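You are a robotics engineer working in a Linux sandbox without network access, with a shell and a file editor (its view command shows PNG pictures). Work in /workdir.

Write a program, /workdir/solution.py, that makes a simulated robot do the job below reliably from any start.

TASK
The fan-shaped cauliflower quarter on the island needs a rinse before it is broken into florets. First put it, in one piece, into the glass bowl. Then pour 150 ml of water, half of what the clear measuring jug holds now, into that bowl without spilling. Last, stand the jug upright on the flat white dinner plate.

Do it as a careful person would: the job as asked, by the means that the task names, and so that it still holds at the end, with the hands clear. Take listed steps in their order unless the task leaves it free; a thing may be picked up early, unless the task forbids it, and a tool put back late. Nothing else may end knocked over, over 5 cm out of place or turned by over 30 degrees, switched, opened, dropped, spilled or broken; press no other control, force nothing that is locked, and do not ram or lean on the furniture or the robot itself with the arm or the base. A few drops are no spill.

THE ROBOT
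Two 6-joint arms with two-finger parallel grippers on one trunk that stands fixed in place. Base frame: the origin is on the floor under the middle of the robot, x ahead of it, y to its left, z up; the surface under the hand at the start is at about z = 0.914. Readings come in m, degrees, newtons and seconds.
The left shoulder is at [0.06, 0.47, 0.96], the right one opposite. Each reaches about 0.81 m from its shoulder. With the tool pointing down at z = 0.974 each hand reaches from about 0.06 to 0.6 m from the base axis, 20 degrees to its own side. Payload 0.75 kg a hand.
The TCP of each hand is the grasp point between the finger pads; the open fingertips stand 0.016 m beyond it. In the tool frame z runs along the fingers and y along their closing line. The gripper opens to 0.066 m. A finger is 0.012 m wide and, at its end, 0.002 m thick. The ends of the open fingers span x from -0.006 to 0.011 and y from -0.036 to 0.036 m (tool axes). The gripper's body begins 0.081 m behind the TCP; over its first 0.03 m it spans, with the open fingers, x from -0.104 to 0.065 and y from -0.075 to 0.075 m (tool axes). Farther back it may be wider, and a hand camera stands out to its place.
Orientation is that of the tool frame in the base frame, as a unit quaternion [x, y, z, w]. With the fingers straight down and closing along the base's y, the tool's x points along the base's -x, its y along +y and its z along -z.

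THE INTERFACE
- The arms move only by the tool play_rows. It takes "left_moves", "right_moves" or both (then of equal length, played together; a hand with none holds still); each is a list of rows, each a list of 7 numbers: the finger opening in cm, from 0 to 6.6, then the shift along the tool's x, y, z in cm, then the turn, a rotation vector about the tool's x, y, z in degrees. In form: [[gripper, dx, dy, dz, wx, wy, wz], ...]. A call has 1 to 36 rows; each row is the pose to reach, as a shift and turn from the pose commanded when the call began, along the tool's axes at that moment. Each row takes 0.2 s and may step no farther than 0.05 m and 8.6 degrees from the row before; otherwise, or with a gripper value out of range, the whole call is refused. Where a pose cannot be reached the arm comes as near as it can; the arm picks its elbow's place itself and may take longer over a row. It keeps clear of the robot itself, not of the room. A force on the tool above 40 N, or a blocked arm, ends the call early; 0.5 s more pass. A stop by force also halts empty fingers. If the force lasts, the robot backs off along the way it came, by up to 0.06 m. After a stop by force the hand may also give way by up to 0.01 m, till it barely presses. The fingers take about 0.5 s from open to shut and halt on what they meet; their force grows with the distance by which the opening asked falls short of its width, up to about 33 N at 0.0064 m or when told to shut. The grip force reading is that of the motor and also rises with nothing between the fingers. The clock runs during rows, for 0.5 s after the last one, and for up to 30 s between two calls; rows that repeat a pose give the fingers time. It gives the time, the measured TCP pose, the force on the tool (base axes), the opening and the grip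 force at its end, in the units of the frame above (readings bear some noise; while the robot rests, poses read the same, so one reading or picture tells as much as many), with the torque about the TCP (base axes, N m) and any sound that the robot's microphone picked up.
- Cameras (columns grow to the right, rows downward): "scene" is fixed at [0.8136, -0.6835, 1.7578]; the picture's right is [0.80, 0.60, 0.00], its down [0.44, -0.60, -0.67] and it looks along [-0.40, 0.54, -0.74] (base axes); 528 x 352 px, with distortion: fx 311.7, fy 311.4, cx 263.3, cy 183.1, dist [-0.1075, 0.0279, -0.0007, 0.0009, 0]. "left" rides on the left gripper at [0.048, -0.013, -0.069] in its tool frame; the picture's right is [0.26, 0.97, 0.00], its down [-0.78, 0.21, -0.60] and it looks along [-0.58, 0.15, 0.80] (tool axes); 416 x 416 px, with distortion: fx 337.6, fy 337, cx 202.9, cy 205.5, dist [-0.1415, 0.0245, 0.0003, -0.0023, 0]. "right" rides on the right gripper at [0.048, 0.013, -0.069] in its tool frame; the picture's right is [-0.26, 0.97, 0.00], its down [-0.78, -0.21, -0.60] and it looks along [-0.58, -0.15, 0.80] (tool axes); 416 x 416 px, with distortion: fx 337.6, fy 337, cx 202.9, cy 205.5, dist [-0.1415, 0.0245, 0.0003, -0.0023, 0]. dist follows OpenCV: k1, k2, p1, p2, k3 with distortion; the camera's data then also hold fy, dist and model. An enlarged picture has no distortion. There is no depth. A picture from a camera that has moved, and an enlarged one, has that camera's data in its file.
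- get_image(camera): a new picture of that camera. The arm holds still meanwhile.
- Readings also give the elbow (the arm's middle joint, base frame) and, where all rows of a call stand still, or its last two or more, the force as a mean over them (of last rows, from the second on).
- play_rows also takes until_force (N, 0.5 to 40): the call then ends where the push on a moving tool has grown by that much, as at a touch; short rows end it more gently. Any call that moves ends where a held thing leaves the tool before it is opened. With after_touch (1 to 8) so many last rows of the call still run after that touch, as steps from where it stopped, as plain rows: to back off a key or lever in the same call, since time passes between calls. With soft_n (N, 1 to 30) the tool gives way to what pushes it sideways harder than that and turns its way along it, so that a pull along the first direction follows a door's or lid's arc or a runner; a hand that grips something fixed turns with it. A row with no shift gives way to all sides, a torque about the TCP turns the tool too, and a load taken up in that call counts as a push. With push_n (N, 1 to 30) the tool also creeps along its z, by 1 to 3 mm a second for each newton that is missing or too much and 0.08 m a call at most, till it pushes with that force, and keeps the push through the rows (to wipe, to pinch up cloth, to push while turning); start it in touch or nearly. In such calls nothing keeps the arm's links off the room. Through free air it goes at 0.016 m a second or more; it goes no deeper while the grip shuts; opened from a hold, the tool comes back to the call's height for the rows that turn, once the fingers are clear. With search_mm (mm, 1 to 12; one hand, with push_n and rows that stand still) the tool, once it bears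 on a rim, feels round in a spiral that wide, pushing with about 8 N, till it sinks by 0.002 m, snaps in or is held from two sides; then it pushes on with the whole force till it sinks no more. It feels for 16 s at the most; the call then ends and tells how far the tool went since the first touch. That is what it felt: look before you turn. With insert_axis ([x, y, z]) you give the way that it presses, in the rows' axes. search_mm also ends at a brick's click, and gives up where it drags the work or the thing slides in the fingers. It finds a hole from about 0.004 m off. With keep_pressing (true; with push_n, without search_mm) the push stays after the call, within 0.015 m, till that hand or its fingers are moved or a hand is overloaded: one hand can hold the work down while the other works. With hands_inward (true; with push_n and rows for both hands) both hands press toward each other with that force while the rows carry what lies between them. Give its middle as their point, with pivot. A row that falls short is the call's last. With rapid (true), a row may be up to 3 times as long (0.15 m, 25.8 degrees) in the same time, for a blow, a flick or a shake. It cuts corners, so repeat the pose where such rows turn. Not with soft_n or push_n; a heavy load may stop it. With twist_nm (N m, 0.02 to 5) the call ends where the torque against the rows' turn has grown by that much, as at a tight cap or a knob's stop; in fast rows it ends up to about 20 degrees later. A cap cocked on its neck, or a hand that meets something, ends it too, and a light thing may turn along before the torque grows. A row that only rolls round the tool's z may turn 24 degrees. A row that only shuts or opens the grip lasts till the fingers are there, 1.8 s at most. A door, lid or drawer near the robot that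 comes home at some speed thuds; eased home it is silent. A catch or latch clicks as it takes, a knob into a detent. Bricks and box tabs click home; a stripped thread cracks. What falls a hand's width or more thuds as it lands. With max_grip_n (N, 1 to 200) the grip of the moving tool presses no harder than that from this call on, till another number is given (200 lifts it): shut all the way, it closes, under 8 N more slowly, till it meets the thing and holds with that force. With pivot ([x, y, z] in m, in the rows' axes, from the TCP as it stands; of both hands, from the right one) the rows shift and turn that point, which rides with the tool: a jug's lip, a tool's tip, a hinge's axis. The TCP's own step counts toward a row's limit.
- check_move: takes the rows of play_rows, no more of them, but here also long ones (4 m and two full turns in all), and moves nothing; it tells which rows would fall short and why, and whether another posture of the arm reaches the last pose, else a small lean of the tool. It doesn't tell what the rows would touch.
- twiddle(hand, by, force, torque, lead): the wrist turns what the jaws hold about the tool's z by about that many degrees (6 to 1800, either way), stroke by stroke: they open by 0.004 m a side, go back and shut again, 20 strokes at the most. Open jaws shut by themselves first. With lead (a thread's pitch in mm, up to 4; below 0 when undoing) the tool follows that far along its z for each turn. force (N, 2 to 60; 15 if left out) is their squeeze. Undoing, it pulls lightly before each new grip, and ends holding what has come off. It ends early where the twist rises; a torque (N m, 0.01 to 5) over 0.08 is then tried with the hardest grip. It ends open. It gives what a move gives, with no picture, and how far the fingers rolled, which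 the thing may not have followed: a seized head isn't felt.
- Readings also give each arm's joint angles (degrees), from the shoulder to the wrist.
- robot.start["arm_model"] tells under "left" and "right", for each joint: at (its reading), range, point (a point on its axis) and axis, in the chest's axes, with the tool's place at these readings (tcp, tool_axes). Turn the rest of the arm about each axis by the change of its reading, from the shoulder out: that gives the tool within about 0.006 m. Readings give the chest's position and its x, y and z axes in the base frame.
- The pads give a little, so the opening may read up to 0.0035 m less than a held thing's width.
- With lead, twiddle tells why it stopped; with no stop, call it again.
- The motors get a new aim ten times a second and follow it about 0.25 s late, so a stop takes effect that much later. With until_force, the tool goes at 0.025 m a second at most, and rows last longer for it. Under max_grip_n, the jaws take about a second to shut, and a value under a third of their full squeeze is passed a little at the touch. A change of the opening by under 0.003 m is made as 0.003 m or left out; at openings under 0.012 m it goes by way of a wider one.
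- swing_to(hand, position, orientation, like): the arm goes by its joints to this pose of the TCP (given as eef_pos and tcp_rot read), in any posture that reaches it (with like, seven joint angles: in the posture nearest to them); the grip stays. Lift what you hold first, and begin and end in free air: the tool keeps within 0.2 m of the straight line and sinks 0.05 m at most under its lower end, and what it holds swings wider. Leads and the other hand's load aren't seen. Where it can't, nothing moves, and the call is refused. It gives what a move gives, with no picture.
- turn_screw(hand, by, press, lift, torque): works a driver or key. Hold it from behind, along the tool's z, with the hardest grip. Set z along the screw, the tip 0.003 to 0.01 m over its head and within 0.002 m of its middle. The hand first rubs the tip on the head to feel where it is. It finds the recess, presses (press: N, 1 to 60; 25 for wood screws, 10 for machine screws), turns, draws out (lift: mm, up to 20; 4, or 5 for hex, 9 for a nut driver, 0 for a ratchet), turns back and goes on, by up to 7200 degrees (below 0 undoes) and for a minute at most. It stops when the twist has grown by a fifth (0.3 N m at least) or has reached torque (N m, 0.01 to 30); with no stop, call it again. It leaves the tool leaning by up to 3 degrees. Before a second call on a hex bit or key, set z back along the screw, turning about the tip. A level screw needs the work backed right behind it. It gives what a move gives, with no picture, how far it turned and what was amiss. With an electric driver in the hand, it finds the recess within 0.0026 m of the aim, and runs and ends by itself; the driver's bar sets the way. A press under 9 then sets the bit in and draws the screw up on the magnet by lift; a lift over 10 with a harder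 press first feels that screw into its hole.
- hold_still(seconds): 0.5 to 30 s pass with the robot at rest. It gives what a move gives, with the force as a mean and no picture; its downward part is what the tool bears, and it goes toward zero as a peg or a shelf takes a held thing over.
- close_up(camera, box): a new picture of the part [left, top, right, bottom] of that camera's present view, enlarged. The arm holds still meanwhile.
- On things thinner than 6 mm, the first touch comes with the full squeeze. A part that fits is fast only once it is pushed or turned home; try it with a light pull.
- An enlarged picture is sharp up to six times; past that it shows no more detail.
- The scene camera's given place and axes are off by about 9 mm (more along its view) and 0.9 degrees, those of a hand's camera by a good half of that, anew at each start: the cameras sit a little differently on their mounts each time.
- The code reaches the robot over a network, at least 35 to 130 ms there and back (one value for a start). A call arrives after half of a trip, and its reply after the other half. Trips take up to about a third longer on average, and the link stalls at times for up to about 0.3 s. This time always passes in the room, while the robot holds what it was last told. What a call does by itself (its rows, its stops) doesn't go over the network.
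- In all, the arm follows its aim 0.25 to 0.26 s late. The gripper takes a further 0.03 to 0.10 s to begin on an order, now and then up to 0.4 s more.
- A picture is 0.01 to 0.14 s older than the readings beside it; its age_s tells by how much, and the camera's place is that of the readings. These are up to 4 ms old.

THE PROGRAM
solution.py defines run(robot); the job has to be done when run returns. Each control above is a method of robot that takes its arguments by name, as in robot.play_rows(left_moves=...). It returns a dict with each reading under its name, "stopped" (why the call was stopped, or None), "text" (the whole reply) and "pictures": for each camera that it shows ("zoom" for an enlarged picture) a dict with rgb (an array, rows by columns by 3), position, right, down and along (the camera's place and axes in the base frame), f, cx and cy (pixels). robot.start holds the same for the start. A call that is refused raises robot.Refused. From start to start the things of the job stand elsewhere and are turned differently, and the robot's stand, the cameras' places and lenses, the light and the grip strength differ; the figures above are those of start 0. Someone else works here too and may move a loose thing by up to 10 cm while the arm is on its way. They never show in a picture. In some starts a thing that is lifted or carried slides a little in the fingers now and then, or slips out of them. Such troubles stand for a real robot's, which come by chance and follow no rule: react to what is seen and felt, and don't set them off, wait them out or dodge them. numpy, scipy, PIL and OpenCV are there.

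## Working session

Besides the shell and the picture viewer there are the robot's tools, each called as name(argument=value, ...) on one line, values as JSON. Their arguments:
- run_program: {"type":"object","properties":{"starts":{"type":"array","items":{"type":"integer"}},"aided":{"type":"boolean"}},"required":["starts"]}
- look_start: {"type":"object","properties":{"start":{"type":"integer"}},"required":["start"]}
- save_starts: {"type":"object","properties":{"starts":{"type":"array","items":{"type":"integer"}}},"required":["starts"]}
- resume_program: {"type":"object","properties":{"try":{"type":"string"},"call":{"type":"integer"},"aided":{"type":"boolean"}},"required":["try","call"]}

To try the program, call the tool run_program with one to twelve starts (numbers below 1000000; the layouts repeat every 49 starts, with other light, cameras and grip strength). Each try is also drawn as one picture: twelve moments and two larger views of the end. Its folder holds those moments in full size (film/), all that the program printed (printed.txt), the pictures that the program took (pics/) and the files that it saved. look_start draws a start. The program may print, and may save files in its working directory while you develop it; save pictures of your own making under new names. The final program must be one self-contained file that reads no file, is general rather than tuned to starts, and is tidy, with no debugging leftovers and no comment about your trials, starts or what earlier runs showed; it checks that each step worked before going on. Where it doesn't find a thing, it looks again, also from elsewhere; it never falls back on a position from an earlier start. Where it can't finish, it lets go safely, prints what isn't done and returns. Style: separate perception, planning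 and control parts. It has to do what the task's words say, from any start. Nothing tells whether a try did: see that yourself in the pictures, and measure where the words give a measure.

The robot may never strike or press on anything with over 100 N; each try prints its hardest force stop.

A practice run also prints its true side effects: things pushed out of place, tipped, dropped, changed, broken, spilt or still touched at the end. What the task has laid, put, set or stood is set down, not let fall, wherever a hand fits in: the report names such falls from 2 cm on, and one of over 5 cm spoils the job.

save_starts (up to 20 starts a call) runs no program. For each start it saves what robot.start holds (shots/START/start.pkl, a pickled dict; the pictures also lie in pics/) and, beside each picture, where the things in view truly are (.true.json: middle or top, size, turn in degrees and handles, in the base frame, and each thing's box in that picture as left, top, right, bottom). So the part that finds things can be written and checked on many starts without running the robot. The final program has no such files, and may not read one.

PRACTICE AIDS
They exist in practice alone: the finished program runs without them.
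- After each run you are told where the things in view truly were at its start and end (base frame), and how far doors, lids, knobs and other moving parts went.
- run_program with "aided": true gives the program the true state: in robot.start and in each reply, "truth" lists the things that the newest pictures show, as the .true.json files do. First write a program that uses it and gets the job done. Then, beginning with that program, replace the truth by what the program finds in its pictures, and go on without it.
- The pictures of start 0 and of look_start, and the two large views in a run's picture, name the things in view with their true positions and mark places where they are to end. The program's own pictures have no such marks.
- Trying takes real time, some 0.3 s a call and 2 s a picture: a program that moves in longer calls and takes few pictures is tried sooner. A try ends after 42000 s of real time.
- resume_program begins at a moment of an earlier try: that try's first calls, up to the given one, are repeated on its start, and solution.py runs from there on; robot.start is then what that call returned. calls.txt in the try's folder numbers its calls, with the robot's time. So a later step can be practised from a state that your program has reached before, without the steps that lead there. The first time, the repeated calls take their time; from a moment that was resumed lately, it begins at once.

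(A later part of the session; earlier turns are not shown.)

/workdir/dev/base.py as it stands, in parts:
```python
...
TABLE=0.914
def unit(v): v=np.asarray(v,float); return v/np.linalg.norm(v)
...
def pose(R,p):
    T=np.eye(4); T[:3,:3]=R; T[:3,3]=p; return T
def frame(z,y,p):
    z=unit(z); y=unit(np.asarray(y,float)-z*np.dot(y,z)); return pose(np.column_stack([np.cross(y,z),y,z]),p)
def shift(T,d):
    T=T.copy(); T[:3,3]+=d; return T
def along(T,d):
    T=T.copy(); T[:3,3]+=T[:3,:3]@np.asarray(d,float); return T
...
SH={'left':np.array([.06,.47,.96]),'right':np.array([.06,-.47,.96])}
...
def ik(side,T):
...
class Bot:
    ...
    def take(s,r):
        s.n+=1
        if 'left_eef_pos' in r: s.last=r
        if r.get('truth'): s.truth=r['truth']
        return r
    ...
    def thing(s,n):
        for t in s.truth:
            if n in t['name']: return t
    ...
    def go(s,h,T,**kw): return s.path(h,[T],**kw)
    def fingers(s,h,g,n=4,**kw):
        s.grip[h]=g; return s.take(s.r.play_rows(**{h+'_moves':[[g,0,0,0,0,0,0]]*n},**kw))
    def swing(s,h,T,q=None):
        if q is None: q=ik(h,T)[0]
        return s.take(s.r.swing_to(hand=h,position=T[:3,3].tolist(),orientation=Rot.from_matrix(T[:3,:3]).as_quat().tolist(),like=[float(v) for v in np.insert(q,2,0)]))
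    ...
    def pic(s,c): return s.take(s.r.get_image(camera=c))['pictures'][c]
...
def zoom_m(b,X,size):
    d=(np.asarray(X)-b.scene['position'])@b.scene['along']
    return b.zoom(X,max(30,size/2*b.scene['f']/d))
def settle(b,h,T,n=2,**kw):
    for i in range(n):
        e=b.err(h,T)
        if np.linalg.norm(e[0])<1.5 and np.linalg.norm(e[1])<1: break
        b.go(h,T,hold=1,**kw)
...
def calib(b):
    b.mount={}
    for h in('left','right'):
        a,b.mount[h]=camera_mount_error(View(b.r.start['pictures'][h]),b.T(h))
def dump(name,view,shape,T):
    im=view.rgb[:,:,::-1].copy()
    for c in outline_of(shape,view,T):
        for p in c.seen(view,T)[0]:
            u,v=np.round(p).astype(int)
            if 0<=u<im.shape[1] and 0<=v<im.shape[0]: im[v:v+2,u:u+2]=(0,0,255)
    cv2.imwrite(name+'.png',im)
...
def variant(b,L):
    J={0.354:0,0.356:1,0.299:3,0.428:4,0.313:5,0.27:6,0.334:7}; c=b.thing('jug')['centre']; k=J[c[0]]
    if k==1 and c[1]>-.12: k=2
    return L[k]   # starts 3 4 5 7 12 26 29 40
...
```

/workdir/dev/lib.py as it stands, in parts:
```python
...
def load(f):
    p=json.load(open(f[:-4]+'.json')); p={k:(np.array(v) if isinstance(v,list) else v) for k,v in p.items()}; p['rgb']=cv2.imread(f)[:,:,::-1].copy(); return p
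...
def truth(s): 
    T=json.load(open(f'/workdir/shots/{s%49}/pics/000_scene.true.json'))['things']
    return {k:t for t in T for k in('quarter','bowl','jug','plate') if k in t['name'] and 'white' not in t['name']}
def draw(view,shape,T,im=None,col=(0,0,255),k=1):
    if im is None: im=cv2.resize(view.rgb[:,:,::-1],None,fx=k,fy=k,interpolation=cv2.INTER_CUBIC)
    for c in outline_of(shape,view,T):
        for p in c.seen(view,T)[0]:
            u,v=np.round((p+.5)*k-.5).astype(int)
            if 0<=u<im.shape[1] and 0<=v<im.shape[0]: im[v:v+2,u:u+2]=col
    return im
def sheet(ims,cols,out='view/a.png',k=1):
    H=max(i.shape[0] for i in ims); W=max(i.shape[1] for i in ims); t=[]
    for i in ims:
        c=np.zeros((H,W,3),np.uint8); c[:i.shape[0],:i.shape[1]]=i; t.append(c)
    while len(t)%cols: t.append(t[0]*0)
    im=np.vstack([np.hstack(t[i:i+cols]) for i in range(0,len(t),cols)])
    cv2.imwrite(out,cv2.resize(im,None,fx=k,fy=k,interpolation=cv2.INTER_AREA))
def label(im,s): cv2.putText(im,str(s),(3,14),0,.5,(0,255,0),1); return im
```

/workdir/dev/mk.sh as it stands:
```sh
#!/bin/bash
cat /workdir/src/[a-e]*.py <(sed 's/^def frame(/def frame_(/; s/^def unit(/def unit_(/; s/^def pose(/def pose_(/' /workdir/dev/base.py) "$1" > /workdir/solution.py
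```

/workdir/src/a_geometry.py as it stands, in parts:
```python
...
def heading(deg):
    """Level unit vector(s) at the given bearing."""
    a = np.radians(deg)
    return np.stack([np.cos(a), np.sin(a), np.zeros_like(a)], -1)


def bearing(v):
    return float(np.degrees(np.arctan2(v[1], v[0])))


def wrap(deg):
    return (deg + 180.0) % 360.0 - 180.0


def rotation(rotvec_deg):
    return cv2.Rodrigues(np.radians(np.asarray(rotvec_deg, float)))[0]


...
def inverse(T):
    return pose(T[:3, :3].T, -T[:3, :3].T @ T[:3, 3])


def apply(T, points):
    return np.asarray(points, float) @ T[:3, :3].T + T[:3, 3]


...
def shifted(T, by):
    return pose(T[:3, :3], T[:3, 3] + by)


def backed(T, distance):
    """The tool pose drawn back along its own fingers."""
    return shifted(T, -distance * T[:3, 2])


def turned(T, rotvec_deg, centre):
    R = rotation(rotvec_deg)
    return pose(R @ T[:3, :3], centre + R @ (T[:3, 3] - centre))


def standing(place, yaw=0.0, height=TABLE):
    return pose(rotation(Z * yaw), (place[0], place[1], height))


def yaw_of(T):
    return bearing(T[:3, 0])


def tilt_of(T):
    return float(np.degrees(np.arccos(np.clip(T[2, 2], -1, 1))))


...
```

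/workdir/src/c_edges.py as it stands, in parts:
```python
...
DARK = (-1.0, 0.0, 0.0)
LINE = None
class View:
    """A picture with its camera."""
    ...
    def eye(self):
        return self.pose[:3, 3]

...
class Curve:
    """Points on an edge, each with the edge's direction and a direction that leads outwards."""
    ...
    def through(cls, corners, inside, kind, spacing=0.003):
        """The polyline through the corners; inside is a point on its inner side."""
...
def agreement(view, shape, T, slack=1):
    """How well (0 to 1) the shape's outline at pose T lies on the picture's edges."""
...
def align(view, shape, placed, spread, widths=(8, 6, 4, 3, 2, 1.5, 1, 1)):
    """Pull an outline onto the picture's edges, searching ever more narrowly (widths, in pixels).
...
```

run_program(starts=[3,4,5,7,12,26,29,40], aided=true)

```text
start 3: the program ran to its end; ended at 139 s after 101 calls; force stops 0; side effects: floret a5 came off; picture: runs/016_start3/film.png
truly, at the start (base frame, m): cored cauliflower quarter middle [0.456, 0.281, 0.976], turned -90.0 degrees; glass bowl middle [0.409, 0.115, 0.961], turned -90.0 degrees; measuring jug middle [0.354, -0.115, 0.986], turned -64.0 degrees; dinner plate middle [0.36, -0.37, 0.926], turned -90.0 degrees; cauliflower floret middle [0.43, 0.331, 0.968], turned -90.0 degrees; cauliflower floret middle [0.415, 0.306, 0.947], turned -90.0 degrees; cauliflower floret middle [0.419, 0.266, 0.943], turned -90.0 degrees; cauliflower floret middle [0.437, 0.247, 0.954], turned -90.0 degrees; cauliflower floret middle [0.475, 0.279, 0.942], turned -90.0 degrees; cauliflower floret middle [0.485, 0.263, 0.968], turned -90.0 degrees
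truly, at the end (base frame, m): cored cauliflower quarter middle [0.472, 0.28, 0.967], turned -39.0 degrees; glass bowl middle [0.314, 0.109, 0.961], turned -89.0 degrees; measuring jug middle [0.354, -0.115, 0.986], turned -64.0 degrees; dinner plate middle [0.36, -0.37, 0.926], turned -90.0 degrees; cauliflower floret middle [0.431, 0.278, 1.006], turned -39.0 degrees; cauliflower floret middle [0.422, 0.256, 0.98], turned -39.0 degrees; cauliflower floret middle [0.442, 0.243, 0.946], turned -39.0 degrees; cauliflower floret middle [0.454, 0.3, 0.94], turned -40.0 degrees; cauliflower floret middle [0.417, 0.362, 0.937], turned -112.0 degrees; cauliflower floret middle [0.466, 0.251, 0.933], turned -39.0 degrees
CHIN (-0.002, 0.051, 0, 6) 53 53 (34.3, 1.1) (32.9, 4.1) [30.1, 30.1] OK 62
CHIN (0.005, 0.05, 2, 6) (45.1, 2.3) deep
CHIN (-0.002, 0.054, -6, 4) 52 52 (32.9, 2.8) (32.9, 3.3) [32.2, 32.2] OK 65
CHIN (0.002, 0.053, 8, 6) 53 53 (34.7, 2.5) (32.9, 4.4) [31.5, 31.5] OK 61
CHIN (0.003, 0.05, 7, 5) 53 50 (38.1, 1.8) (37.4, 3.0) [35.3, 35.3] OK 57

start 4: the program ran to its end; ended at 113 s after 81 calls; force stops 0; side effects: none; picture: runs/016_start4/film.png
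truly, at the start (base frame, m): cored cauliflower quarter middle [0.456, 0.281, 0.976], turned -90.0 degrees; glass bowl middle [0.369, 0.095, 0.961], turned 97.0 degrees; measuring jug middle [0.356, -0.133, 0.986], turned -92.0 degrees; dinner plate middle [0.36, -0.37, 0.926], turned -90.0 degrees; cauliflower floret middle [0.43, 0.331, 0.968], turned -90.0 degrees; cauliflower floret middle [0.415, 0.306, 0.947], turned -90.0 degrees; cauliflower floret middle [0.419, 0.266, 0.943], turned -90.0 degrees; cauliflower floret middle [0.437, 0.247, 0.954], turned -90.0 degrees; cauliflower floret middle [0.485, 0.263, 0.968], turned -90.0 degrees
truly, at the end (base frame, m): cored cauliflower quarter middle [0.459, 0.266, 0.967], turned -91.0 degrees; glass bowl middle [0.369, 0.095, 0.961], turned 97.0 degrees; measuring jug middle [0.356, -0.133, 0.986], turned -92.0 degrees; dinner plate middle [0.36, -0.37, 0.926], turned -90.0 degrees; cauliflower floret middle [0.433, 0.296, 1.006], turned -89.0 degrees; cauliflower floret middle [0.41, 0.29, 0.98], turned -91.0 degrees; cauliflower floret middle [0.452, 0.31, 0.974], turned -91.0 degrees; cauliflower floret middle [0.412, 0.267, 0.946], turned -91.0 degrees; cauliflower floret middle [0.433, 0.253, 0.933], turned -91.0 degrees
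STOP stopped in row 11 (left hand): the held thing left the tool; the comma
CHIN (0.003, 0.054, 5, 4) 53 52 (35.8, 2.6) (35.8, 2.4) [35.8, 19.2] FAIL 3
CHIN (0.004, 0.06, 1, 4) 53 52 (34.2, 2.3) (34.2, 2.8) [34.6, 34.6] OK 64
CHIN (0.004, 0.052, 2, 6) 53 53 (32.6, 3.9) (32.3, 4.0) [32.3, 32.3] BROKE 53

start 5: the program ran to its end; ended at 145 s after 106 calls; force stops 0; side effects: none; picture: runs/016_start5/film.png
truly, at the start (base frame, m): cored cauliflower quarter middle [0.456, 0.281, 0.976], turned -90.0 degrees; glass bowl middle [0.434, 0.086, 0.961], turned 96.0 degrees; measuring jug middle [0.356, -0.109, 0.986], turned 2.0 degrees; dinner plate middle [0.36, -0.37, 0.926], turned -90.0 degrees; cauliflower floret middle [0.43, 0.331, 0.968], turned -90.0 degrees; cauliflower floret middle [0.415, 0.306, 0.947], turned -90.0 degrees; cauliflower floret middle [0.46, 0.316, 0.947], turned -90.0 degrees; cauliflower floret middle [0.419, 0.266, 0.943], turned -90.0 degrees; cauliflower floret middle [0.437, 0.247, 0.954], turned -90.0 degrees; cauliflower floret middle [0.475, 0.279, 0.942], turned -90.0 degrees; cauliflower floret middle [0.485, 0.263, 0.968], turned -90.0 degrees
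truly, at the end (base frame, m): cored cauliflower quarter middle [0.408, 0.295, 0.967], turned -18.0 degrees; glass bowl middle [0.434, 0.086, 0.961], turned 96.0 degrees; measuring jug middle [0.356, -0.109, 0.986], turned 2.0 degrees; dinner plate middle [0.36, -0.37, 0.926], turned -90.0 degrees; cauliflower floret middle [0.371, 0.279, 1.007], turned -18.0 degrees; cauliflower floret middle [0.363, 0.301, 0.974], turned -18.0 degrees; cauliflower floret middle [0.371, 0.255, 0.98], turned -18.0 degrees; cauliflower floret middle [0.382, 0.307, 0.94], turned -18.0 degrees; cauliflower floret middle [0.393, 0.25, 0.946], turned -18.0 degrees; cauliflower floret middle [0.412, 0.318, 0.94], turned -18.0 degrees; cauliflower floret middle [0.413, 0.266, 0.933], turned -18.0 degrees
CHIN (0.002, 0.06, -4, 4) 53 52 (32.0, 3.5) (32.3, 3.8) [32.5, 32.5] OK 58
STOP stopped in row 8 (left hand): the held thing left the tool; the comman
CHIN (0.001, 0.055, 5, 5) 53 53 (36.7, 1.2) (35.5, 2.8) [22.4] FAIL 66
STOP stopped in row 6 (left hand): the held thing left the tool; the comman
CHIN (0.002, 0.049, 8, 4) 53 52 (36.2, 2.1) (36.7, 3.2) [36.0, 19.4] FAIL 51
CHIN (0.001, 0.056, 8, 6) 53 51 (37.1, 3.1) (35.4, 3.9) [34.0, 33.8] OK 65
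CHIN (0.007, 0.056, -4, 5) 53 51 (32.5, 3.8) (32.6, 4.7) [32.6, 32.6] OK 56

start 7: the program ran to its end; ended at 139 s after 106 calls; force stops 0; side effects: floret a1 came off; picture: runs/016_start7/film.png
truly, at the start (base frame, m): cored cauliflower quarter middle [0.456, 0.281, 0.976], turned -90.0 degrees; glass bowl middle [0.409, 0.115, 0.961], turned -90.0 degrees; measuring jug middle [0.299, -0.109, 0.986], turned -37.0 degrees; dinner plate middle [0.36, -0.37, 0.926], turned -90.0 degrees; cauliflower floret middle [0.43, 0.331, 0.968], turned -90.0 degrees; cauliflower floret middle [0.415, 0.306, 0.947], turned -90.0 degrees; cauliflower floret middle [0.46, 0.316, 0.947], turned -90.0 degrees; cauliflower floret middle [0.437, 0.247, 0.954], turned -90.0 degrees; cauliflower floret middle [0.475, 0.279, 0.942], turned -90.0 degrees; cauliflower floret middle [0.485, 0.263, 0.968], turned -90.0 degrees; cauliflower crumb middle [0.654, -0.327, 0.994], turned -90.0 degrees
truly, at the end (base frame, m): cored cauliflower quarter middle [0.469, 0.264, 0.967], turned -69.0 degrees; glass bowl middle [0.409, 0.115, 0.961], turned -90.0 degrees; measuring jug middle [0.299, -0.109, 0.986], turned -37.0 degrees; dinner plate middle [0.36, -0.37, 0.926], turned -90.0 degrees; cauliflower floret middle [0.433, 0.283, 1.007], turned -69.0 degrees; cauliflower floret middle [0.415, 0.269, 0.979], turned -69.0 degrees; cauliflower floret middle [0.447, 0.303, 0.973], turned -69.0 degrees; cauliflower floret middle [0.425, 0.248, 0.945], turned -69.0 degrees; cauliflower floret middle [0.465, 0.29, 0.94], turned -71.0 degrees; cauliflower floret middle [0.491, 0.274, 0.941], turned -69.0 degrees; cauliflower floret middle [0.45, 0.242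, 0.933], turned -69.0 degrees
CHIN (0.007, 0.055, -6, 6) 53 52 (35.9, 2.3) (34.0, 3.8) [32.9, 32.9] OK 57
CHIN (-0.002, 0.059, 2, 8) 53 52 (31.8, 3.0) (30.3, 6.2) [27.8, 27.4] OK 65
CHIN (0.006, 0.06, 2, 6) 53 52 (35.5, 1.8) (32.9, 4.3) [32.9, 32.9] OK 60
STOP stopped in row 10 (left hand): the held thing left the tool; the comma
CHIN (0.002, 0.052, -2, 4) 53 52 (36.3, 1.7) (36.3, 2.1) [19.2] FAIL 65
CHIN (0.004, 0.05, 0, 4) 53 51 (32.9, 4.3) (32.9, 4.2) [33.3, 33.3] BROKE 52

start 12: the program ran to its end; ended at 131 s after 102 calls; force stops 0; side effects: none; picture: runs/016_start12/film.png
truly, at the start (base frame, m): cored cauliflower quarter middle [0.456, 0.281, 0.976], turned -90.0 degrees; glass bowl middle [0.409, 0.115, 0.961], turned -90.0 degrees; measuring jug middle [0.428, -0.078, 0.986], turned 10.0 degrees; dinner plate middle [0.36, -0.37, 0.926], turned -90.0 degrees; cauliflower floret middle [0.43, 0.331, 0.968], turned -90.0 degrees; cauliflower floret middle [0.415, 0.306, 0.947], turned -90.0 degrees; cauliflower floret middle [0.46, 0.316, 0.947], turned -90.0 degrees; cauliflower floret middle [0.419, 0.266, 0.943], turned -90.0 degrees; cauliflower floret middle [0.437, 0.247, 0.954], turned -90.0 degrees; cauliflower floret middle [0.475, 0.279, 0.942], turned -90.0 degrees; cauliflower floret middle [0.485, 0.263, 0.968], turned -90.0 degrees
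truly, at the end (base frame, m): cored cauliflower quarter middle [0.441, 0.282, 0.967], turned -64.0 degrees; glass bowl middle [0.409, 0.115, 0.961], turned -90.0 degrees; measuring jug middle [0.428, -0.078, 0.986], turned 10.0 degrees; dinner plate middle [0.36, -0.37, 0.926], turned -90.0 degrees; cauliflower floret middle [0.403, 0.298, 1.007], turned -64.0 degrees; cauliflower floret middle [0.414, 0.318, 0.974], turned -64.0 degrees; cauliflower floret middle [0.386, 0.281, 0.98], turned -64.0 degrees; cauliflower floret middle [0.432, 0.309, 0.94], turned -64.0 degrees; cauliflower floret middle [0.398, 0.262, 0.946], turned -64.0 degrees; cauliflower floret middle [0.46, 0.295, 0.94], turned -64.0 degrees; cauliflower floret middle [0.424, 0.259, 0.933], turned -64.0 degrees
CHIN (0.005, 0.051, 4, 8) 53 52 (40.6, 2.4) (35.0, 6.9) [32.9, 32.9] OK 54
CHIN (0.002, 0.057, -5, 4) 53 52 (31.8, 8.8) (32.2, 4.8) [32.2, 32.2] OK 57
STOP stopped in row 12 (left hand): the held thing left the tool; the comma
CHIN (-0.003, 0.054, -5, 5) 53 53 (33.9, 1.6) (32.9, 3.0) [17.5] FAIL 69
STOP stopped in row 12 (left hand): the held thing left the tool; the comma
CHIN (0.005, 0.055, 8, 4) 53 52 (37.1, 2.6) (37.1, 2.5) [19.9] FAIL 66
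STOP stopped in row 8 (left hand): the held thing left the tool; the comman
CHIN (0.001, 0.059, 5, 4) 53 51 (33.6, 3.7) (33.6, 3.8) [19.9] FAIL 64

start 26: the program ran to its end; ended at 144 s after 103 calls; force stops 0; side effects: none; picture: runs/016_start26/film.png
truly, at the start (base frame, m): cored cauliflower quarter middle [0.456, 0.281, 0.976], turned -90.0 degrees; glass bowl middle [0.409, 0.115, 0.961], turned -90.0 degrees; measuring jug middle [0.313, -0.098, 0.986], turned 30.0 degrees; dinner plate middle [0.342, -0.342, 0.926], turned -180.0 degrees; cauliflower floret middle [0.43, 0.331, 0.968], turned -90.0 degrees; cauliflower floret middle [0.415, 0.306, 0.947], turned -90.0 degrees; cauliflower floret middle [0.46, 0.316, 0.947], turned -90.0 degrees; cauliflower floret middle [0.419, 0.266, 0.943], turned -90.0 degrees; cauliflower floret middle [0.437, 0.247, 0.954], turned -90.0 degrees; cauliflower floret middle [0.475, 0.279, 0.942], turned -90.0 degrees; cauliflower floret middle [0.485, 0.263, 0.968], turned -90.0 degrees; cauliflower crumb middle [0.654, -0.327, 0.994], turned -90.0 degrees
truly, at the end (base frame, m): cored cauliflower quarter middle [0.455, 0.27, 0.967], turned -38.0 degrees; glass bowl middle [0.349, 0.083, 0.961], turned -91.0 degrees; measuring jug middle [0.313, -0.098, 0.986], turned 30.0 degrees; dinner plate middle [0.342, -0.342, 0.926], turned -180.0 degrees; cauliflower floret middle [0.414, 0.267, 1.006], turned -36.0 degrees; cauliflower floret middle [0.406, 0.245, 0.98], turned -38.0 degrees; cauliflower floret middle [0.415, 0.29, 0.974], turned -38.0 degrees; cauliflower floret middle [0.425, 0.233, 0.946], turned -38.0 degrees; cauliflower floret middle [0.466, 0.29, 0.94],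 turned -38.0 degrees; cauliflower floret middle [0.449, 0.241, 0.933], turned -38.0 degrees; cauliflower leaf middle [0.441, 0.22, 0.923], turned -38.0 degrees; cauliflower crumb middle [0.654, -0.327, 0.994], turned -90.0 degrees
CHIN (-0.001, 0.051, 7, 8) 53 52 (32.5, 9.8) (33.2, 6.0) [32.5, 32.5] OK 57
STOP stopped in row 12 (left hand): the held thing left the tool; the comma
CHIN (0.001, 0.056, 4, 6) 53 52 (34.4, 3.4) (33.8, 3.6) [18.9] FAIL 72
STOP stopped in row 9 (left hand): the held thing left the tool; the comman
CHIN (-0.003, 0.055, -1, 4) 53 51 (37.2, 1.4) (32.5, 3.0) [22.0] FAIL 62
CHIN (0.007, 0.06, -1, 6) 53 51 (33.8, 3.3) (32.9, 3.3) [33.2, 33.2] OK 61
CHIN (0.007, 0.049, 7, 4) 53 53 (34.7, 8.7) (35.0, 3.7) [35.0, 35.0] BROKE 53

start 29: the program ran to its end; ended at 156 s after 115 calls; force stops 0; side effects: none; picture: runs/016_start29/film.png
truly, at the start (base frame, m): cored cauliflower quarter middle [0.456, 0.281, 0.976], turned -90.0 degrees; glass bowl middle [0.409, 0.115, 0.961], turned -90.0 degrees; measuring jug middle [0.27, -0.122, 0.986], turned 104.0 degrees; dinner plate middle [0.36, -0.37, 0.926], turned -90.0 degrees; cauliflower floret middle [0.43, 0.331, 0.968], turned -90.0 degrees; cauliflower floret middle [0.415, 0.306, 0.947], turned -90.0 degrees; cauliflower floret middle [0.419, 0.266, 0.943], turned -90.0 degrees; cauliflower floret middle [0.437, 0.247, 0.954], turned -90.0 degrees; cauliflower floret middle [0.485, 0.263, 0.968], turned -90.0 degrees; cauliflower crumb middle [0.654, -0.327, 0.994], turned -90.0 degrees
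truly, at the end (base frame, m): cored cauliflower quarter middle [0.468, 0.277, 0.967], turned -53.0 degrees; glass bowl middle [0.409, 0.115, 0.961], turned -90.0 degrees; measuring jug middle [0.27, -0.122, 0.986], turned 104.0 degrees; dinner plate middle [0.36, -0.37, 0.926], turned -90.0 degrees; cauliflower floret middle [0.428, 0.285, 1.007], turned -53.0 degrees; cauliflower floret middle [0.435, 0.308, 0.974], turned -53.0 degrees; cauliflower floret middle [0.414, 0.266, 0.98], turned -53.0 degrees; cauliflower floret middle [0.454, 0.302, 0.94], turned -53.0 degrees; cauliflower floret middle [0.429, 0.249, 0.946], turned -53.0 degrees; cauliflower floret middle [0.485, 0.293, 0.94], turned -53.0 degrees; cauliflower floret middle [0.455, 0.251, 0.933], turned -53.0 degrees; cauliflower crumb middle [0.654, -0.327, 0.994], turned -90.0 degrees
CHIN (0.006, 0.054, -3, 8) 53 53 (33.8, 3.9) (31.6, 6.7) [31.9, 31.9] OK 54
STOP stopped in row 11 (left hand): the held thing left the tool; the comma
CHIN (-0.001, 0.058, -3, 5) 53 53 (33.5, 4.0) (33.5, 2.9) [32.4, 17.5] FAIL 5
STOP stopped in row 8 (left hand): the held thing left the tool; the comman
CHIN (-0.001, 0.057, 2, 4) 53 53 (35.1, 3.6) (35.1, 3.5) [24.8] FAIL 59
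CHIN (-0.003, 0.056, 0, 6) 53 53 (32.4, 2.6) (31.1, 3.5) [28.9, 28.1] OK 69
CHIN (0.006, 0.056, -4, 8) 53 53 (34.8, 2.8) (31.6, 6.5) [31.9, 31.9] OK 52

start 40: the program ran to its end; ended at 126 s after 99 calls; force stops 0; side effects: none; picture: runs/016_start40/film.png
truly, at the start (base frame, m): cored cauliflower quarter middle [0.456, 0.281, 0.976], turned -90.0 degrees; glass bowl middle [0.446, 0.094, 0.961], turned 87.0 degrees; measuring jug middle [0.334, -0.128, 0.986], turned -168.0 degrees; dinner plate middle [0.36, -0.37, 0.926], turned -90.0 degrees; cauliflower floret middle [0.43, 0.331, 0.968], turned -90.0 degrees; cauliflower floret middle [0.415, 0.306, 0.947], turned -90.0 degrees; cauliflower floret middle [0.419, 0.266, 0.943], turned -90.0 degrees; cauliflower floret middle [0.437, 0.247, 0.954], turned -90.0 degrees; cauliflower floret middle [0.475, 0.279, 0.942], turned -90.0 degrees; cauliflower floret middle [0.485, 0.263, 0.968], turned -90.0 degrees
truly, at the end (base frame, m): cored cauliflower quarter middle [0.482, 0.266, 0.967], turned -70.0 degrees; glass bowl middle [0.446, 0.094, 0.961], turned 87.0 degrees; measuring jug middle [0.334, -0.128, 0.986], turned -168.0 degrees; dinner plate middle [0.36, -0.37, 0.926], turned -90.0 degrees; cauliflower floret middle [0.446, 0.285, 1.007], turned -70.0 degrees; cauliflower floret middle [0.459, 0.304, 0.974], turned -70.0 degrees; cauliflower floret middle [0.427, 0.27, 0.98], turned -70.0 degrees; cauliflower floret middle [0.475, 0.293, 0.94], turned -70.0 degrees; cauliflower floret middle [0.437, 0.25, 0.946], turned -70.0 degrees; cauliflower floret middle [0.502, 0.277, 0.94], turned -70.0 degrees; cauliflower floret middle [0.462, 0.244, 0.933],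 turned -70.0 degrees
STOP stopped in row 9 (left hand): the held thing left the tool; the comman
CHIN (-0.001, 0.053, 8, 4) 53 51 (37.1, 2.5) (37.1, 3.1) [17.4] FAIL 66
CHIN (0.002, 0.056, -1, 5) 53 51 (37.2, 1.2) (34.0, 3.4) [34.2, 34.2] OK 55
CHIN (0.002, 0.049, -5, 5) (46.8, 1.8) deep
CHIN (0.003, 0.058, 4, 4) 53 51 (34.6, 3.2) (34.7, 3.7) [34.7, 34.7] OK 61
STOP stopped in row 7 (left hand): the held thing left the tool; the comman
CHIN (0.001, 0.058, -4, 4) 53 51 (34.6, 2.9) (34.7, 2.7) [23.7] FAIL 63
```

```bash
cd /workdir
python3 - <<'E'
exec(open('dev/lib.py').read())
ims=[]
for s in (0,4,6,8,16,21,24,28,29):
    p=load(glob.glob(f'runs/007_start{s}/pics/003_zoom.png')[0]); t=truth(s)['jug']
    ims.append(label(p['rgb'][:,:,::-1].copy(),f"{s} yaw {t['yaw']} cam {bearing(p['position']-t['centre']):.0f}"))
sheet(ims,3)
E
```

```text
(no output)
```

View /workdir/view/a.png

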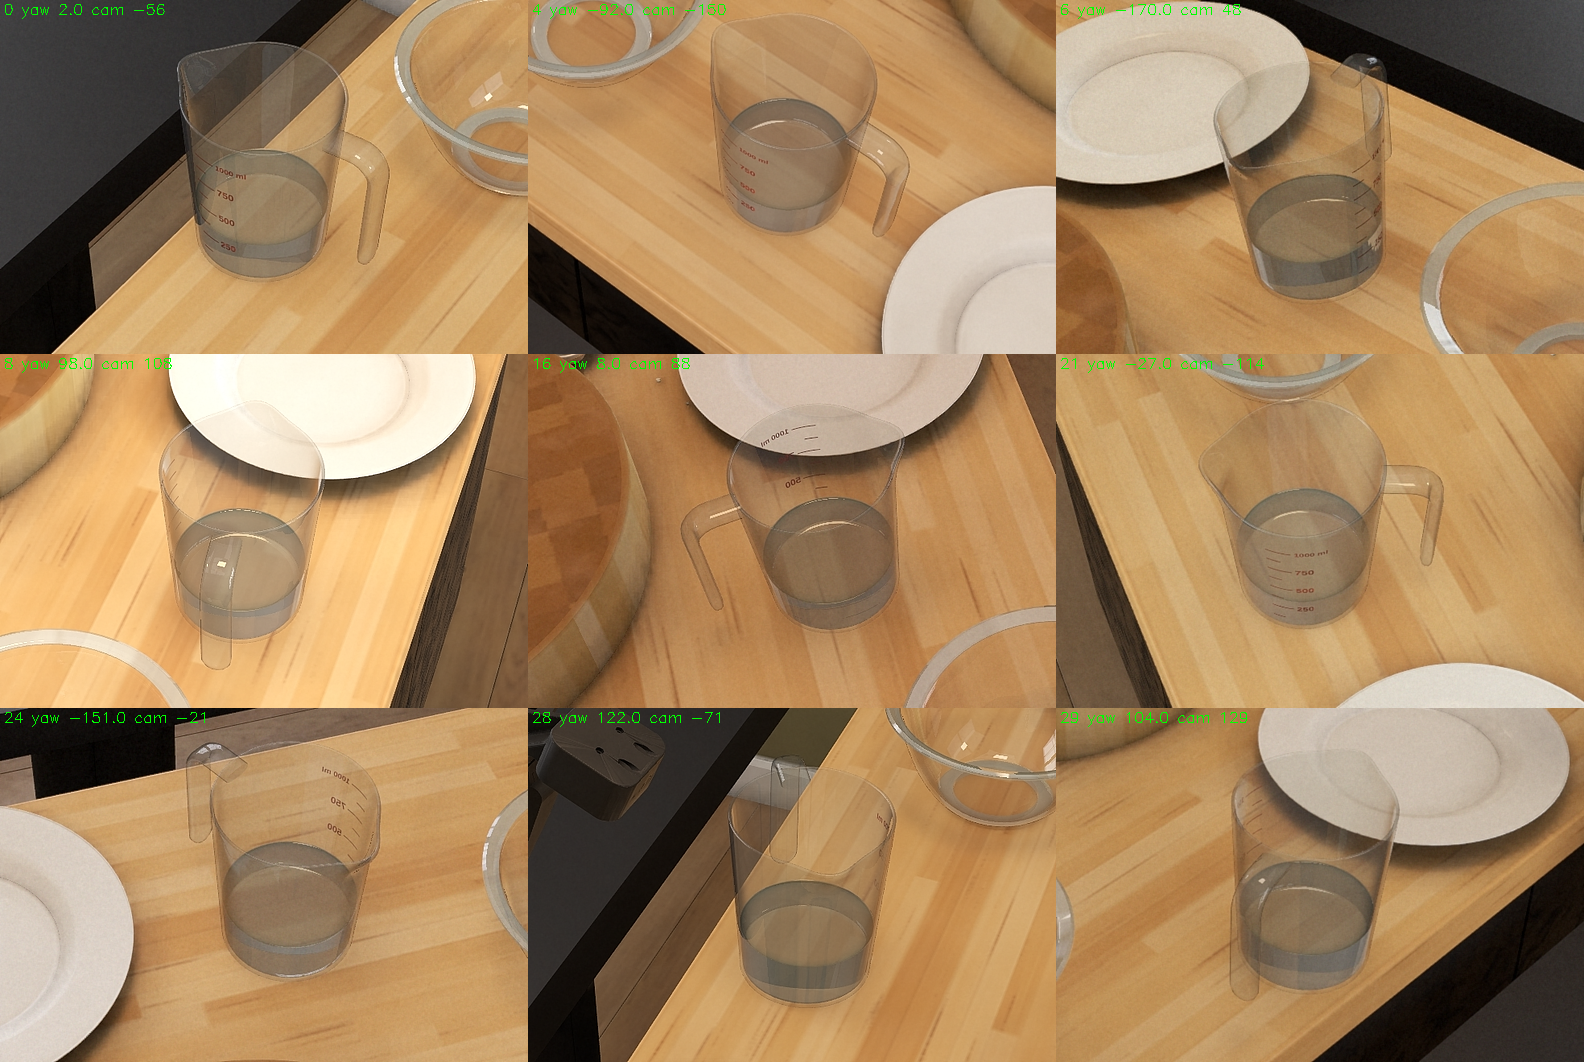

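```bash
cd /workdir; cat > dev/jugfit.py <<'E'
exec(open('dev/lib.py').read())
def ring(r,z,kind,n=72,inward=False,lift=0):
    a=np.arange(n)*360/n; u=heading(a); r=np.broadcast_to(r,n)
    P=u*r[:,None]+Z*np.broadcast_to(z,n)[:,None]
    return Curve(P,unit(np.roll(P,-1,0)-np.roll(P,1,0)),u,kind)
def part(c,m,outward=None,kind=None): return Curve(c.points[m],c.along[m],c.outward[m] if outward is None else np.tile(outward,(m.sum(),1)),c.kind if kind is None else kind)
def jug(p,level):
    rb,rt,H,sp,sw,sz,hx,hz,hb,ht,hw,hr,hs,wb,wz,ws,hx2=p
    def f(eye):
        a=np.arange(72)*5.; bump=np.exp(-(wrap(a-180)/(sw*1000))**2)
        C=[ring(rt+sp*bump,H+sz*bump,LINE)]
        az=bearing(eye); d=np.hypot(*eye[:2]); near=heading(a)@unit(eye*[1,1,0])
        C.append(part(ring(rb,.001,LINE),near>0))
        off=np.degrees(np.arccos(np.clip((rb+(rt-rb)/H*eye[2])/d,-1,1)))
        for s in(-1,1):
            u=heading(az+s*off); C.append(Curve.through([u*rb,u*(rb+(rt-rb)*.8)+Z*H*.8],Z*.05,LINE,.005))
        t=np.radians(np.arange(0,91,15))
        path=np.array([[rt,0,hz+hs]]+[[hx-hr+hr*np.sin(k),0,hz-hr+hr*np.cos(k)] for k in t]+[[hx2,0,hb]])
        mid=Curve.through(path,np.zeros(3),LINE,.004); w=unit(np.cross(mid.along,eye-mid.points)); n=np.cross(mid.along,Y)
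        e=(w@Y)[:,None]*Y*hw**2+np.sum(w*n,1)[:,None]*n*ht**2; e/=np.sqrt(np.sum(e*w,1))[:,None]
        C+=[Curve(mid.points+s*e,mid.along,w*s,LINE) for s in(-1,1)]
        top=ring(wb+ws*(level-wz),level,DARK); bot=ring(wb,wz,DARK); m=abs(near)>.35
        C+=[part(top,m,Z),part(bot,near>.35,-Z)]
        return C
    return f
S=(0,4,6,8,16,21,24,28,29,48)
V=[View(load(f'runs/007_start{s}/pics/003_zoom.png')) for s in S]
def T0(s):
    t=truth(s)['jug']; return standing(np.array(t['centre'])-.012*heading(t['yaw']),t['yaw'])
if __name__=='__main__':
  p=np.array([.051,.06,.145,.0145,.022,0,.097,.125,.04,.005,.009,.018,0,.049,.004,.06,.095])
  L=[.04]*len(S); Ts=[]
  for s,v in zip(S,V):
    T=T0(s); best=(0,None)
    for dx in np.arange(-.03,.031,.01):
      for dy in np.arange(-.03,.031,.01):
        G=shifted(T,(dx,dy,0)); U=align(v,jug(p,.04),lambda x:turned(shifted(G,x[:3]),Z*x[3],G[:3,3]),[.01,.01,.005,2],(8,5,3,2,1)); a=agreement(v,jug(p,.04),U)
        if a>best[0]: best=(a,U)
    Ts.append(best[1])
  from scipy.optimize import minimize
  for it in range(5):
    for i,v in enumerate(V):
        g=np.arange(.025,.055,.0002); a=[agreement(v,lambda e:jug(p,l)(e)[-2:],Ts[i],0) for l in g]; L[i]=g[np.argmax(ndimage.gaussian_filter1d(a,2))]
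        G=Ts[i]; y=yaw_of(G)-yaw_of(T0(S[i])); G=turned(G,-Z*y,G[:3,3]); d=unit(G[:3,3]-v.eye); r=v.pose[:3,0]; u=v.pose[:3,1]
        dd=(T0(S[i])[:3,3]-G[:3,3])@d; G=shifted(G,d*dd)
        Ts[i]=align(v,jug(p,L[i]),lambda x:turned(shifted(G,x[0]*r+x[1]*u+x[2]*d),x[3:6],G[:3,3]),[.01,.01,.004,.6,.6,.8],(3,2,1.5,1,1))
    score=lambda p:np.mean([agreement(v,jug(p,l),T,0) for v,T,l in zip(V,Ts,L)])
    for k in range(len(p)):
        st=(.01 if k==15 else .002 if k in(4,8,11) else .0006)*(1.5 if it<2 else .6); g=np.arange(-4,5)*st
        a=[score(p+np.eye(len(p))[k]*x) for x in g]; p[k]+=g[np.argmax(ndimage.gaussian_filter1d(a,.7))]
    print(round(score(p),3),(p*1000).round(1),(np.array(L)*1000).round(1))
  pickle.dump((p,L,Ts),open('dev/jugfit.pkl','wb'))
  sheet([draw(v,jug(p,l),T,k=1)[:,130:430] for v,T,l in zip(V,Ts,L)],5,k=1.3)
E
time python3 dev/jugfit.py
```

```text
0.448 [ 51.   60.  144.1  10.9  19.    0.9  97.  126.8  46.    5.    9.   18.    0.9  49.    3.1  60.   95. ] [41.8 41.6 40.  40.8 40.2 42.2 41.8 40.2 40.6 40.4]
0.466 [ 51.   60.  144.1  10.9  16.    0.9  97.  127.7  46.    5.    9.   18.    0.   49.    3.1  60.   95. ] [42.4 41.  39.6 40.6 40.6 42.6 42.2 40.8 40.4 41. ]
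0.477 [ 50.6  60.  143.7  12.   16.    0.9  97.4 128.1  50.8   5.    9.   18.    0.4  49.    3.1  54.   95. ] [42.2 40.6 39.4 40.4 40.6 42.6 42.2 41.  40.  41.2]
0.472 [ 51.4  60.  143.4  12.   16.    0.5  97.4 128.4  46.    5.    9.4  18.    0.7  49.    2.7  48.   95. ] [42.4 40.8 39.2 40.6 40.8 43.  42.4 41.4 40.  41.6]
0.479 [ 51.7  60.  143.4  12.3  16.   -0.5  97.4 128.4  41.2   5.    9.4  18.    0.4  49.    2.4  42.   95. ] [42.8 41.  39.2 40.6 40.8 43.6 42.4 41.8 40.2 41.8]
real	0m42.782s
user	0m42.880s
sys	0m0.060s
```

View /workdir/view/a.png

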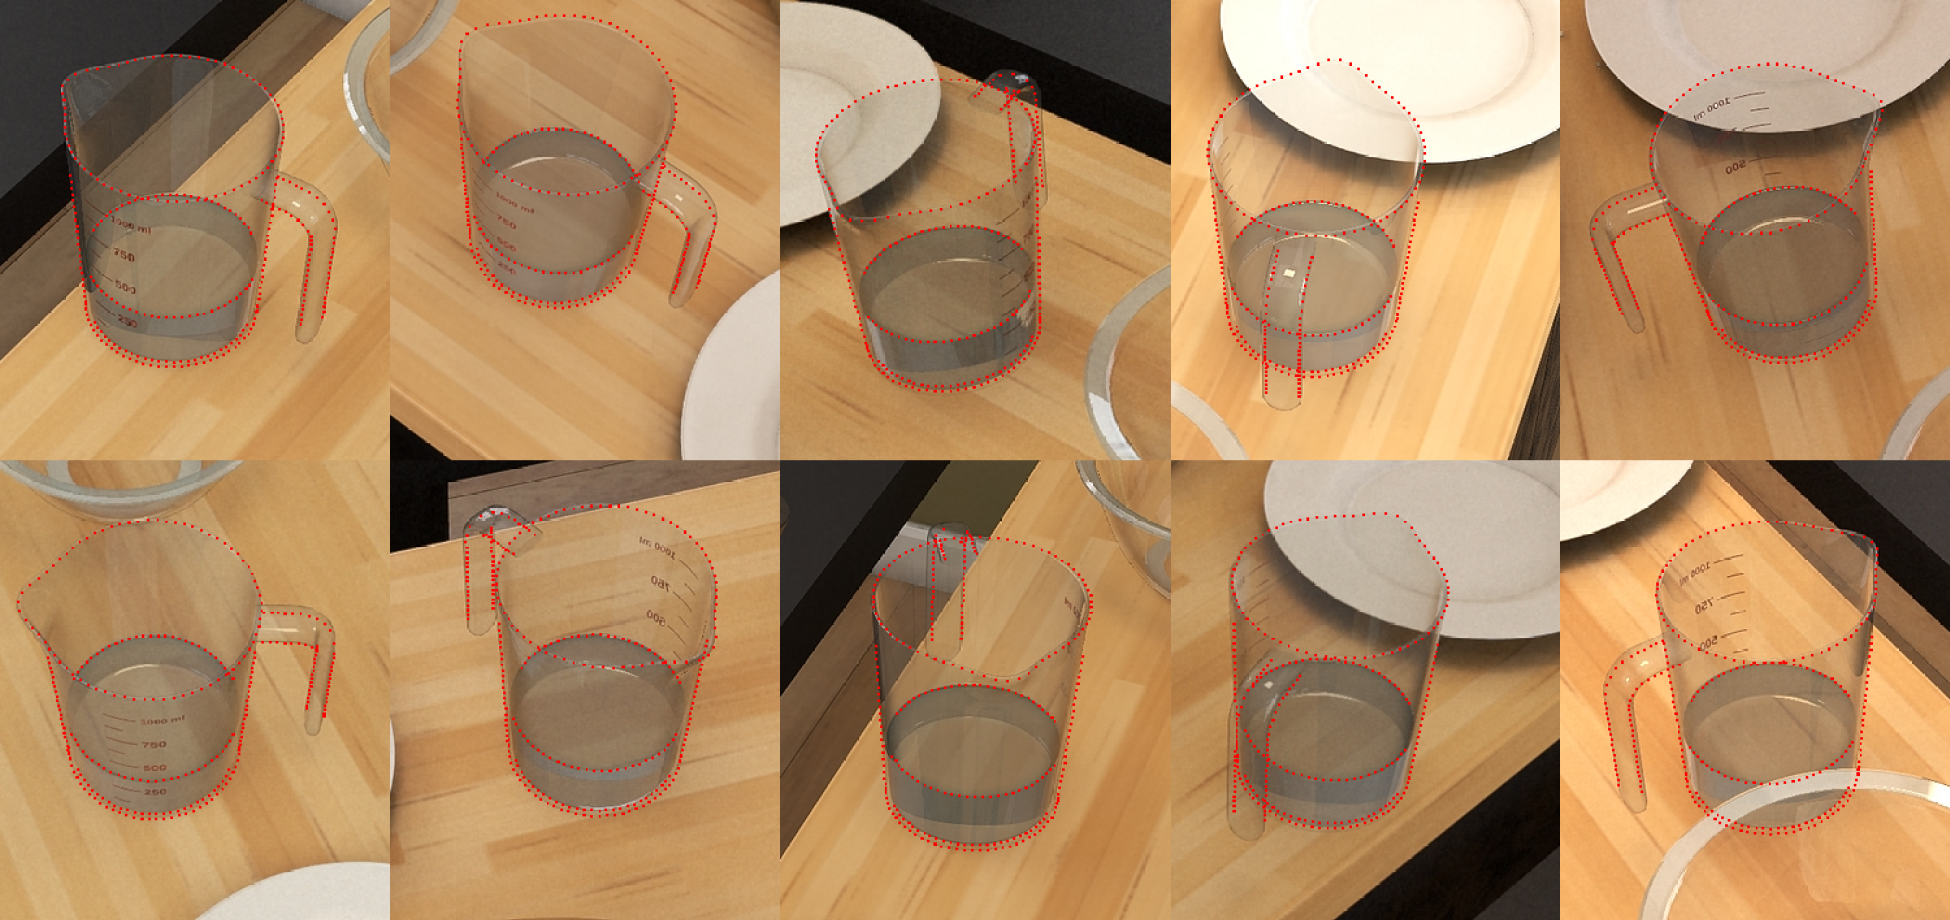

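```bash
cd /workdir
cat > dev/j.py <<'E'
def Jtruth(b):
    t=b.thing('jug'); return standing(np.array(t['centre'])-.012*heading(t['yaw']),t['yaw'])
LIP=np.array([-.072,0,.144])
def jgrasps(kind,el,arg):
    out=[]
    c,s=np.cos(np.radians(el)),np.sin(np.radians(el))
    for d in(1,-1):
        if kind=='tan': a=d*Y*c-Z*s; y=X; p=np.array([.0965,0,arg])+a*.006
        if kind=='rad': a=-X*c-Z*s; y=Y; p=np.array([.0965,0,arg])+a*.008
        if kind=='rim':
            u=heading(-d*arg); a=d*np.cross(Z,u)*c-Z*s; y=u; p=u*.058+Z*.132
        for f in(1,-1):
            g=frame(a,y*f,p)@pose(place=(-.0026,0,0))
            if g[2,0]>0: out.append(g)
    return out
def tilted(lip,az,t):
    R=rotation(Z*(az+180))@rotation(-Y*t); return pose(R,lip-R@LIP+Z*.075*np.clip(1-t/60,0,1))
def margin(h,Ts):
    m=9
    for T in Ts:
        if not ik(h,T): return -1
        m=min(m,.606-np.linalg.norm(T[:3,3]-.2*T[:3,2]-SH[h]))
    return m
def js(b,h,tag,J=None):
    t=b.thing('jug'); r=b.last; print(tag,'w',r[h+'_gripper_width'],'g',r[h+'_grip_force'],'Fz',r[h+'_contact_force'][2],t and (t['centre'],t['yaw'],t['tilt']),'' if J is None else round(tilt_of(J),1))
def jugtest(b,h,kind,el,arg,F,opening,tilts):
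    J=Jtruth(b); bowl=np.array(b.thing('glass bowl')['centre']); best=(-1,)
    for g in jgrasps(kind,el,arg):
        m0=margin(h,[J@g,backed(J@g,.07)])
        for az in range(-180,180,10):
            lip=bowl*[1,1,0]+Z*(TABLE+.145)-heading(az)*.025
            m=min(m0,margin(h,[tilted(lip,az,t)@g for t in(0,30,60,80)]),.06)-abs(wrap(az+180-yaw_of(J)))*.0003
            if m>best[0]: best=(m,g,az,lip)
    if best[0]==-1: print('no plan'); return
    m,g,az,lip=best; G=J@g; pre=backed(G,.07); print(kind,el,arg,F,'az',az)
    b.swing(h,shift(pre,[0,0,.06])); b.go(h,pre); b.pic(h); b.go(h,backed(G,.04),grip=opening); settle(b,h,backed(G,.04)); b.pic(h)
    b.go(h,G,step=.01); settle(b,h,G); b.pic(h); b.fingers(h,0,8,max_grip_n=F); b.pic(h); js(b,h,'shut')
    g=inverse(Jtruth(b))@b.T(h); G=b.T(h)
    b.go(h,shifted(G,Z*.13),step=.008,hold=3); zoom_m(b,J[:3,3]+Z*.2,.3); js(b,h,'up',b.T(h)@inverse(g))
    b.go(h,tilted(lip,az,0)@g,step=.015,turn=4,hold=3)
    for t in tilts:
        b.path(h,[tilted(lip,az,k)@g for k in list(range(5,55,5))+list(np.arange(55,t+.1,1))],hold=10); settle(b,h,tilted(lip,az,t)@g,1); b.take(b.r.hold_still(seconds=3))
        zoom_m(b,lip-heading(az)*.03,.3); b.pic(h); js(b,h,f'tilt{t}',b.T(h)@inverse(g))
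        b.path(h,[tilted(lip,az,k)@g for k in range(int(t)-2,-1,-4)],hold=4); zoom_m(b,apply(tilted(lip,az,0),Z*.07),.22)
    js(b,h,'back',b.T(h)@inverse(g))
    b.go(h,shifted(G,Z*.13),step=.015,turn=4); b.go(h,shifted(G,Z*.002),step=.008,hold=3); b.fingers(h,opening,4); b.go(h,pre,step=.01); zoom_m(b,J[:3,3]+Z*.07,.22)
E
cat > dev/e9.py <<'E'
def run(robot):
    b=Bot(robot); calib(b)
    V=variant(b,[('tan',20,.098,200,3.2),('tan',35,.098,200,3.2),('rim',40,45,200,5),('rim',40,45,15,5),('rim',55,60,200,5),('rim',30,45,200,5),('rad',40,.112,200,5),('rad',20,.10,200,5)])
    jugtest(b,'right',*V,(66,72))
E
cat dev/q.py dev/j.py dev/e9.py > /tmp/e.py; dev/mk.sh /tmp/e.py
```

```text
(no output)
```

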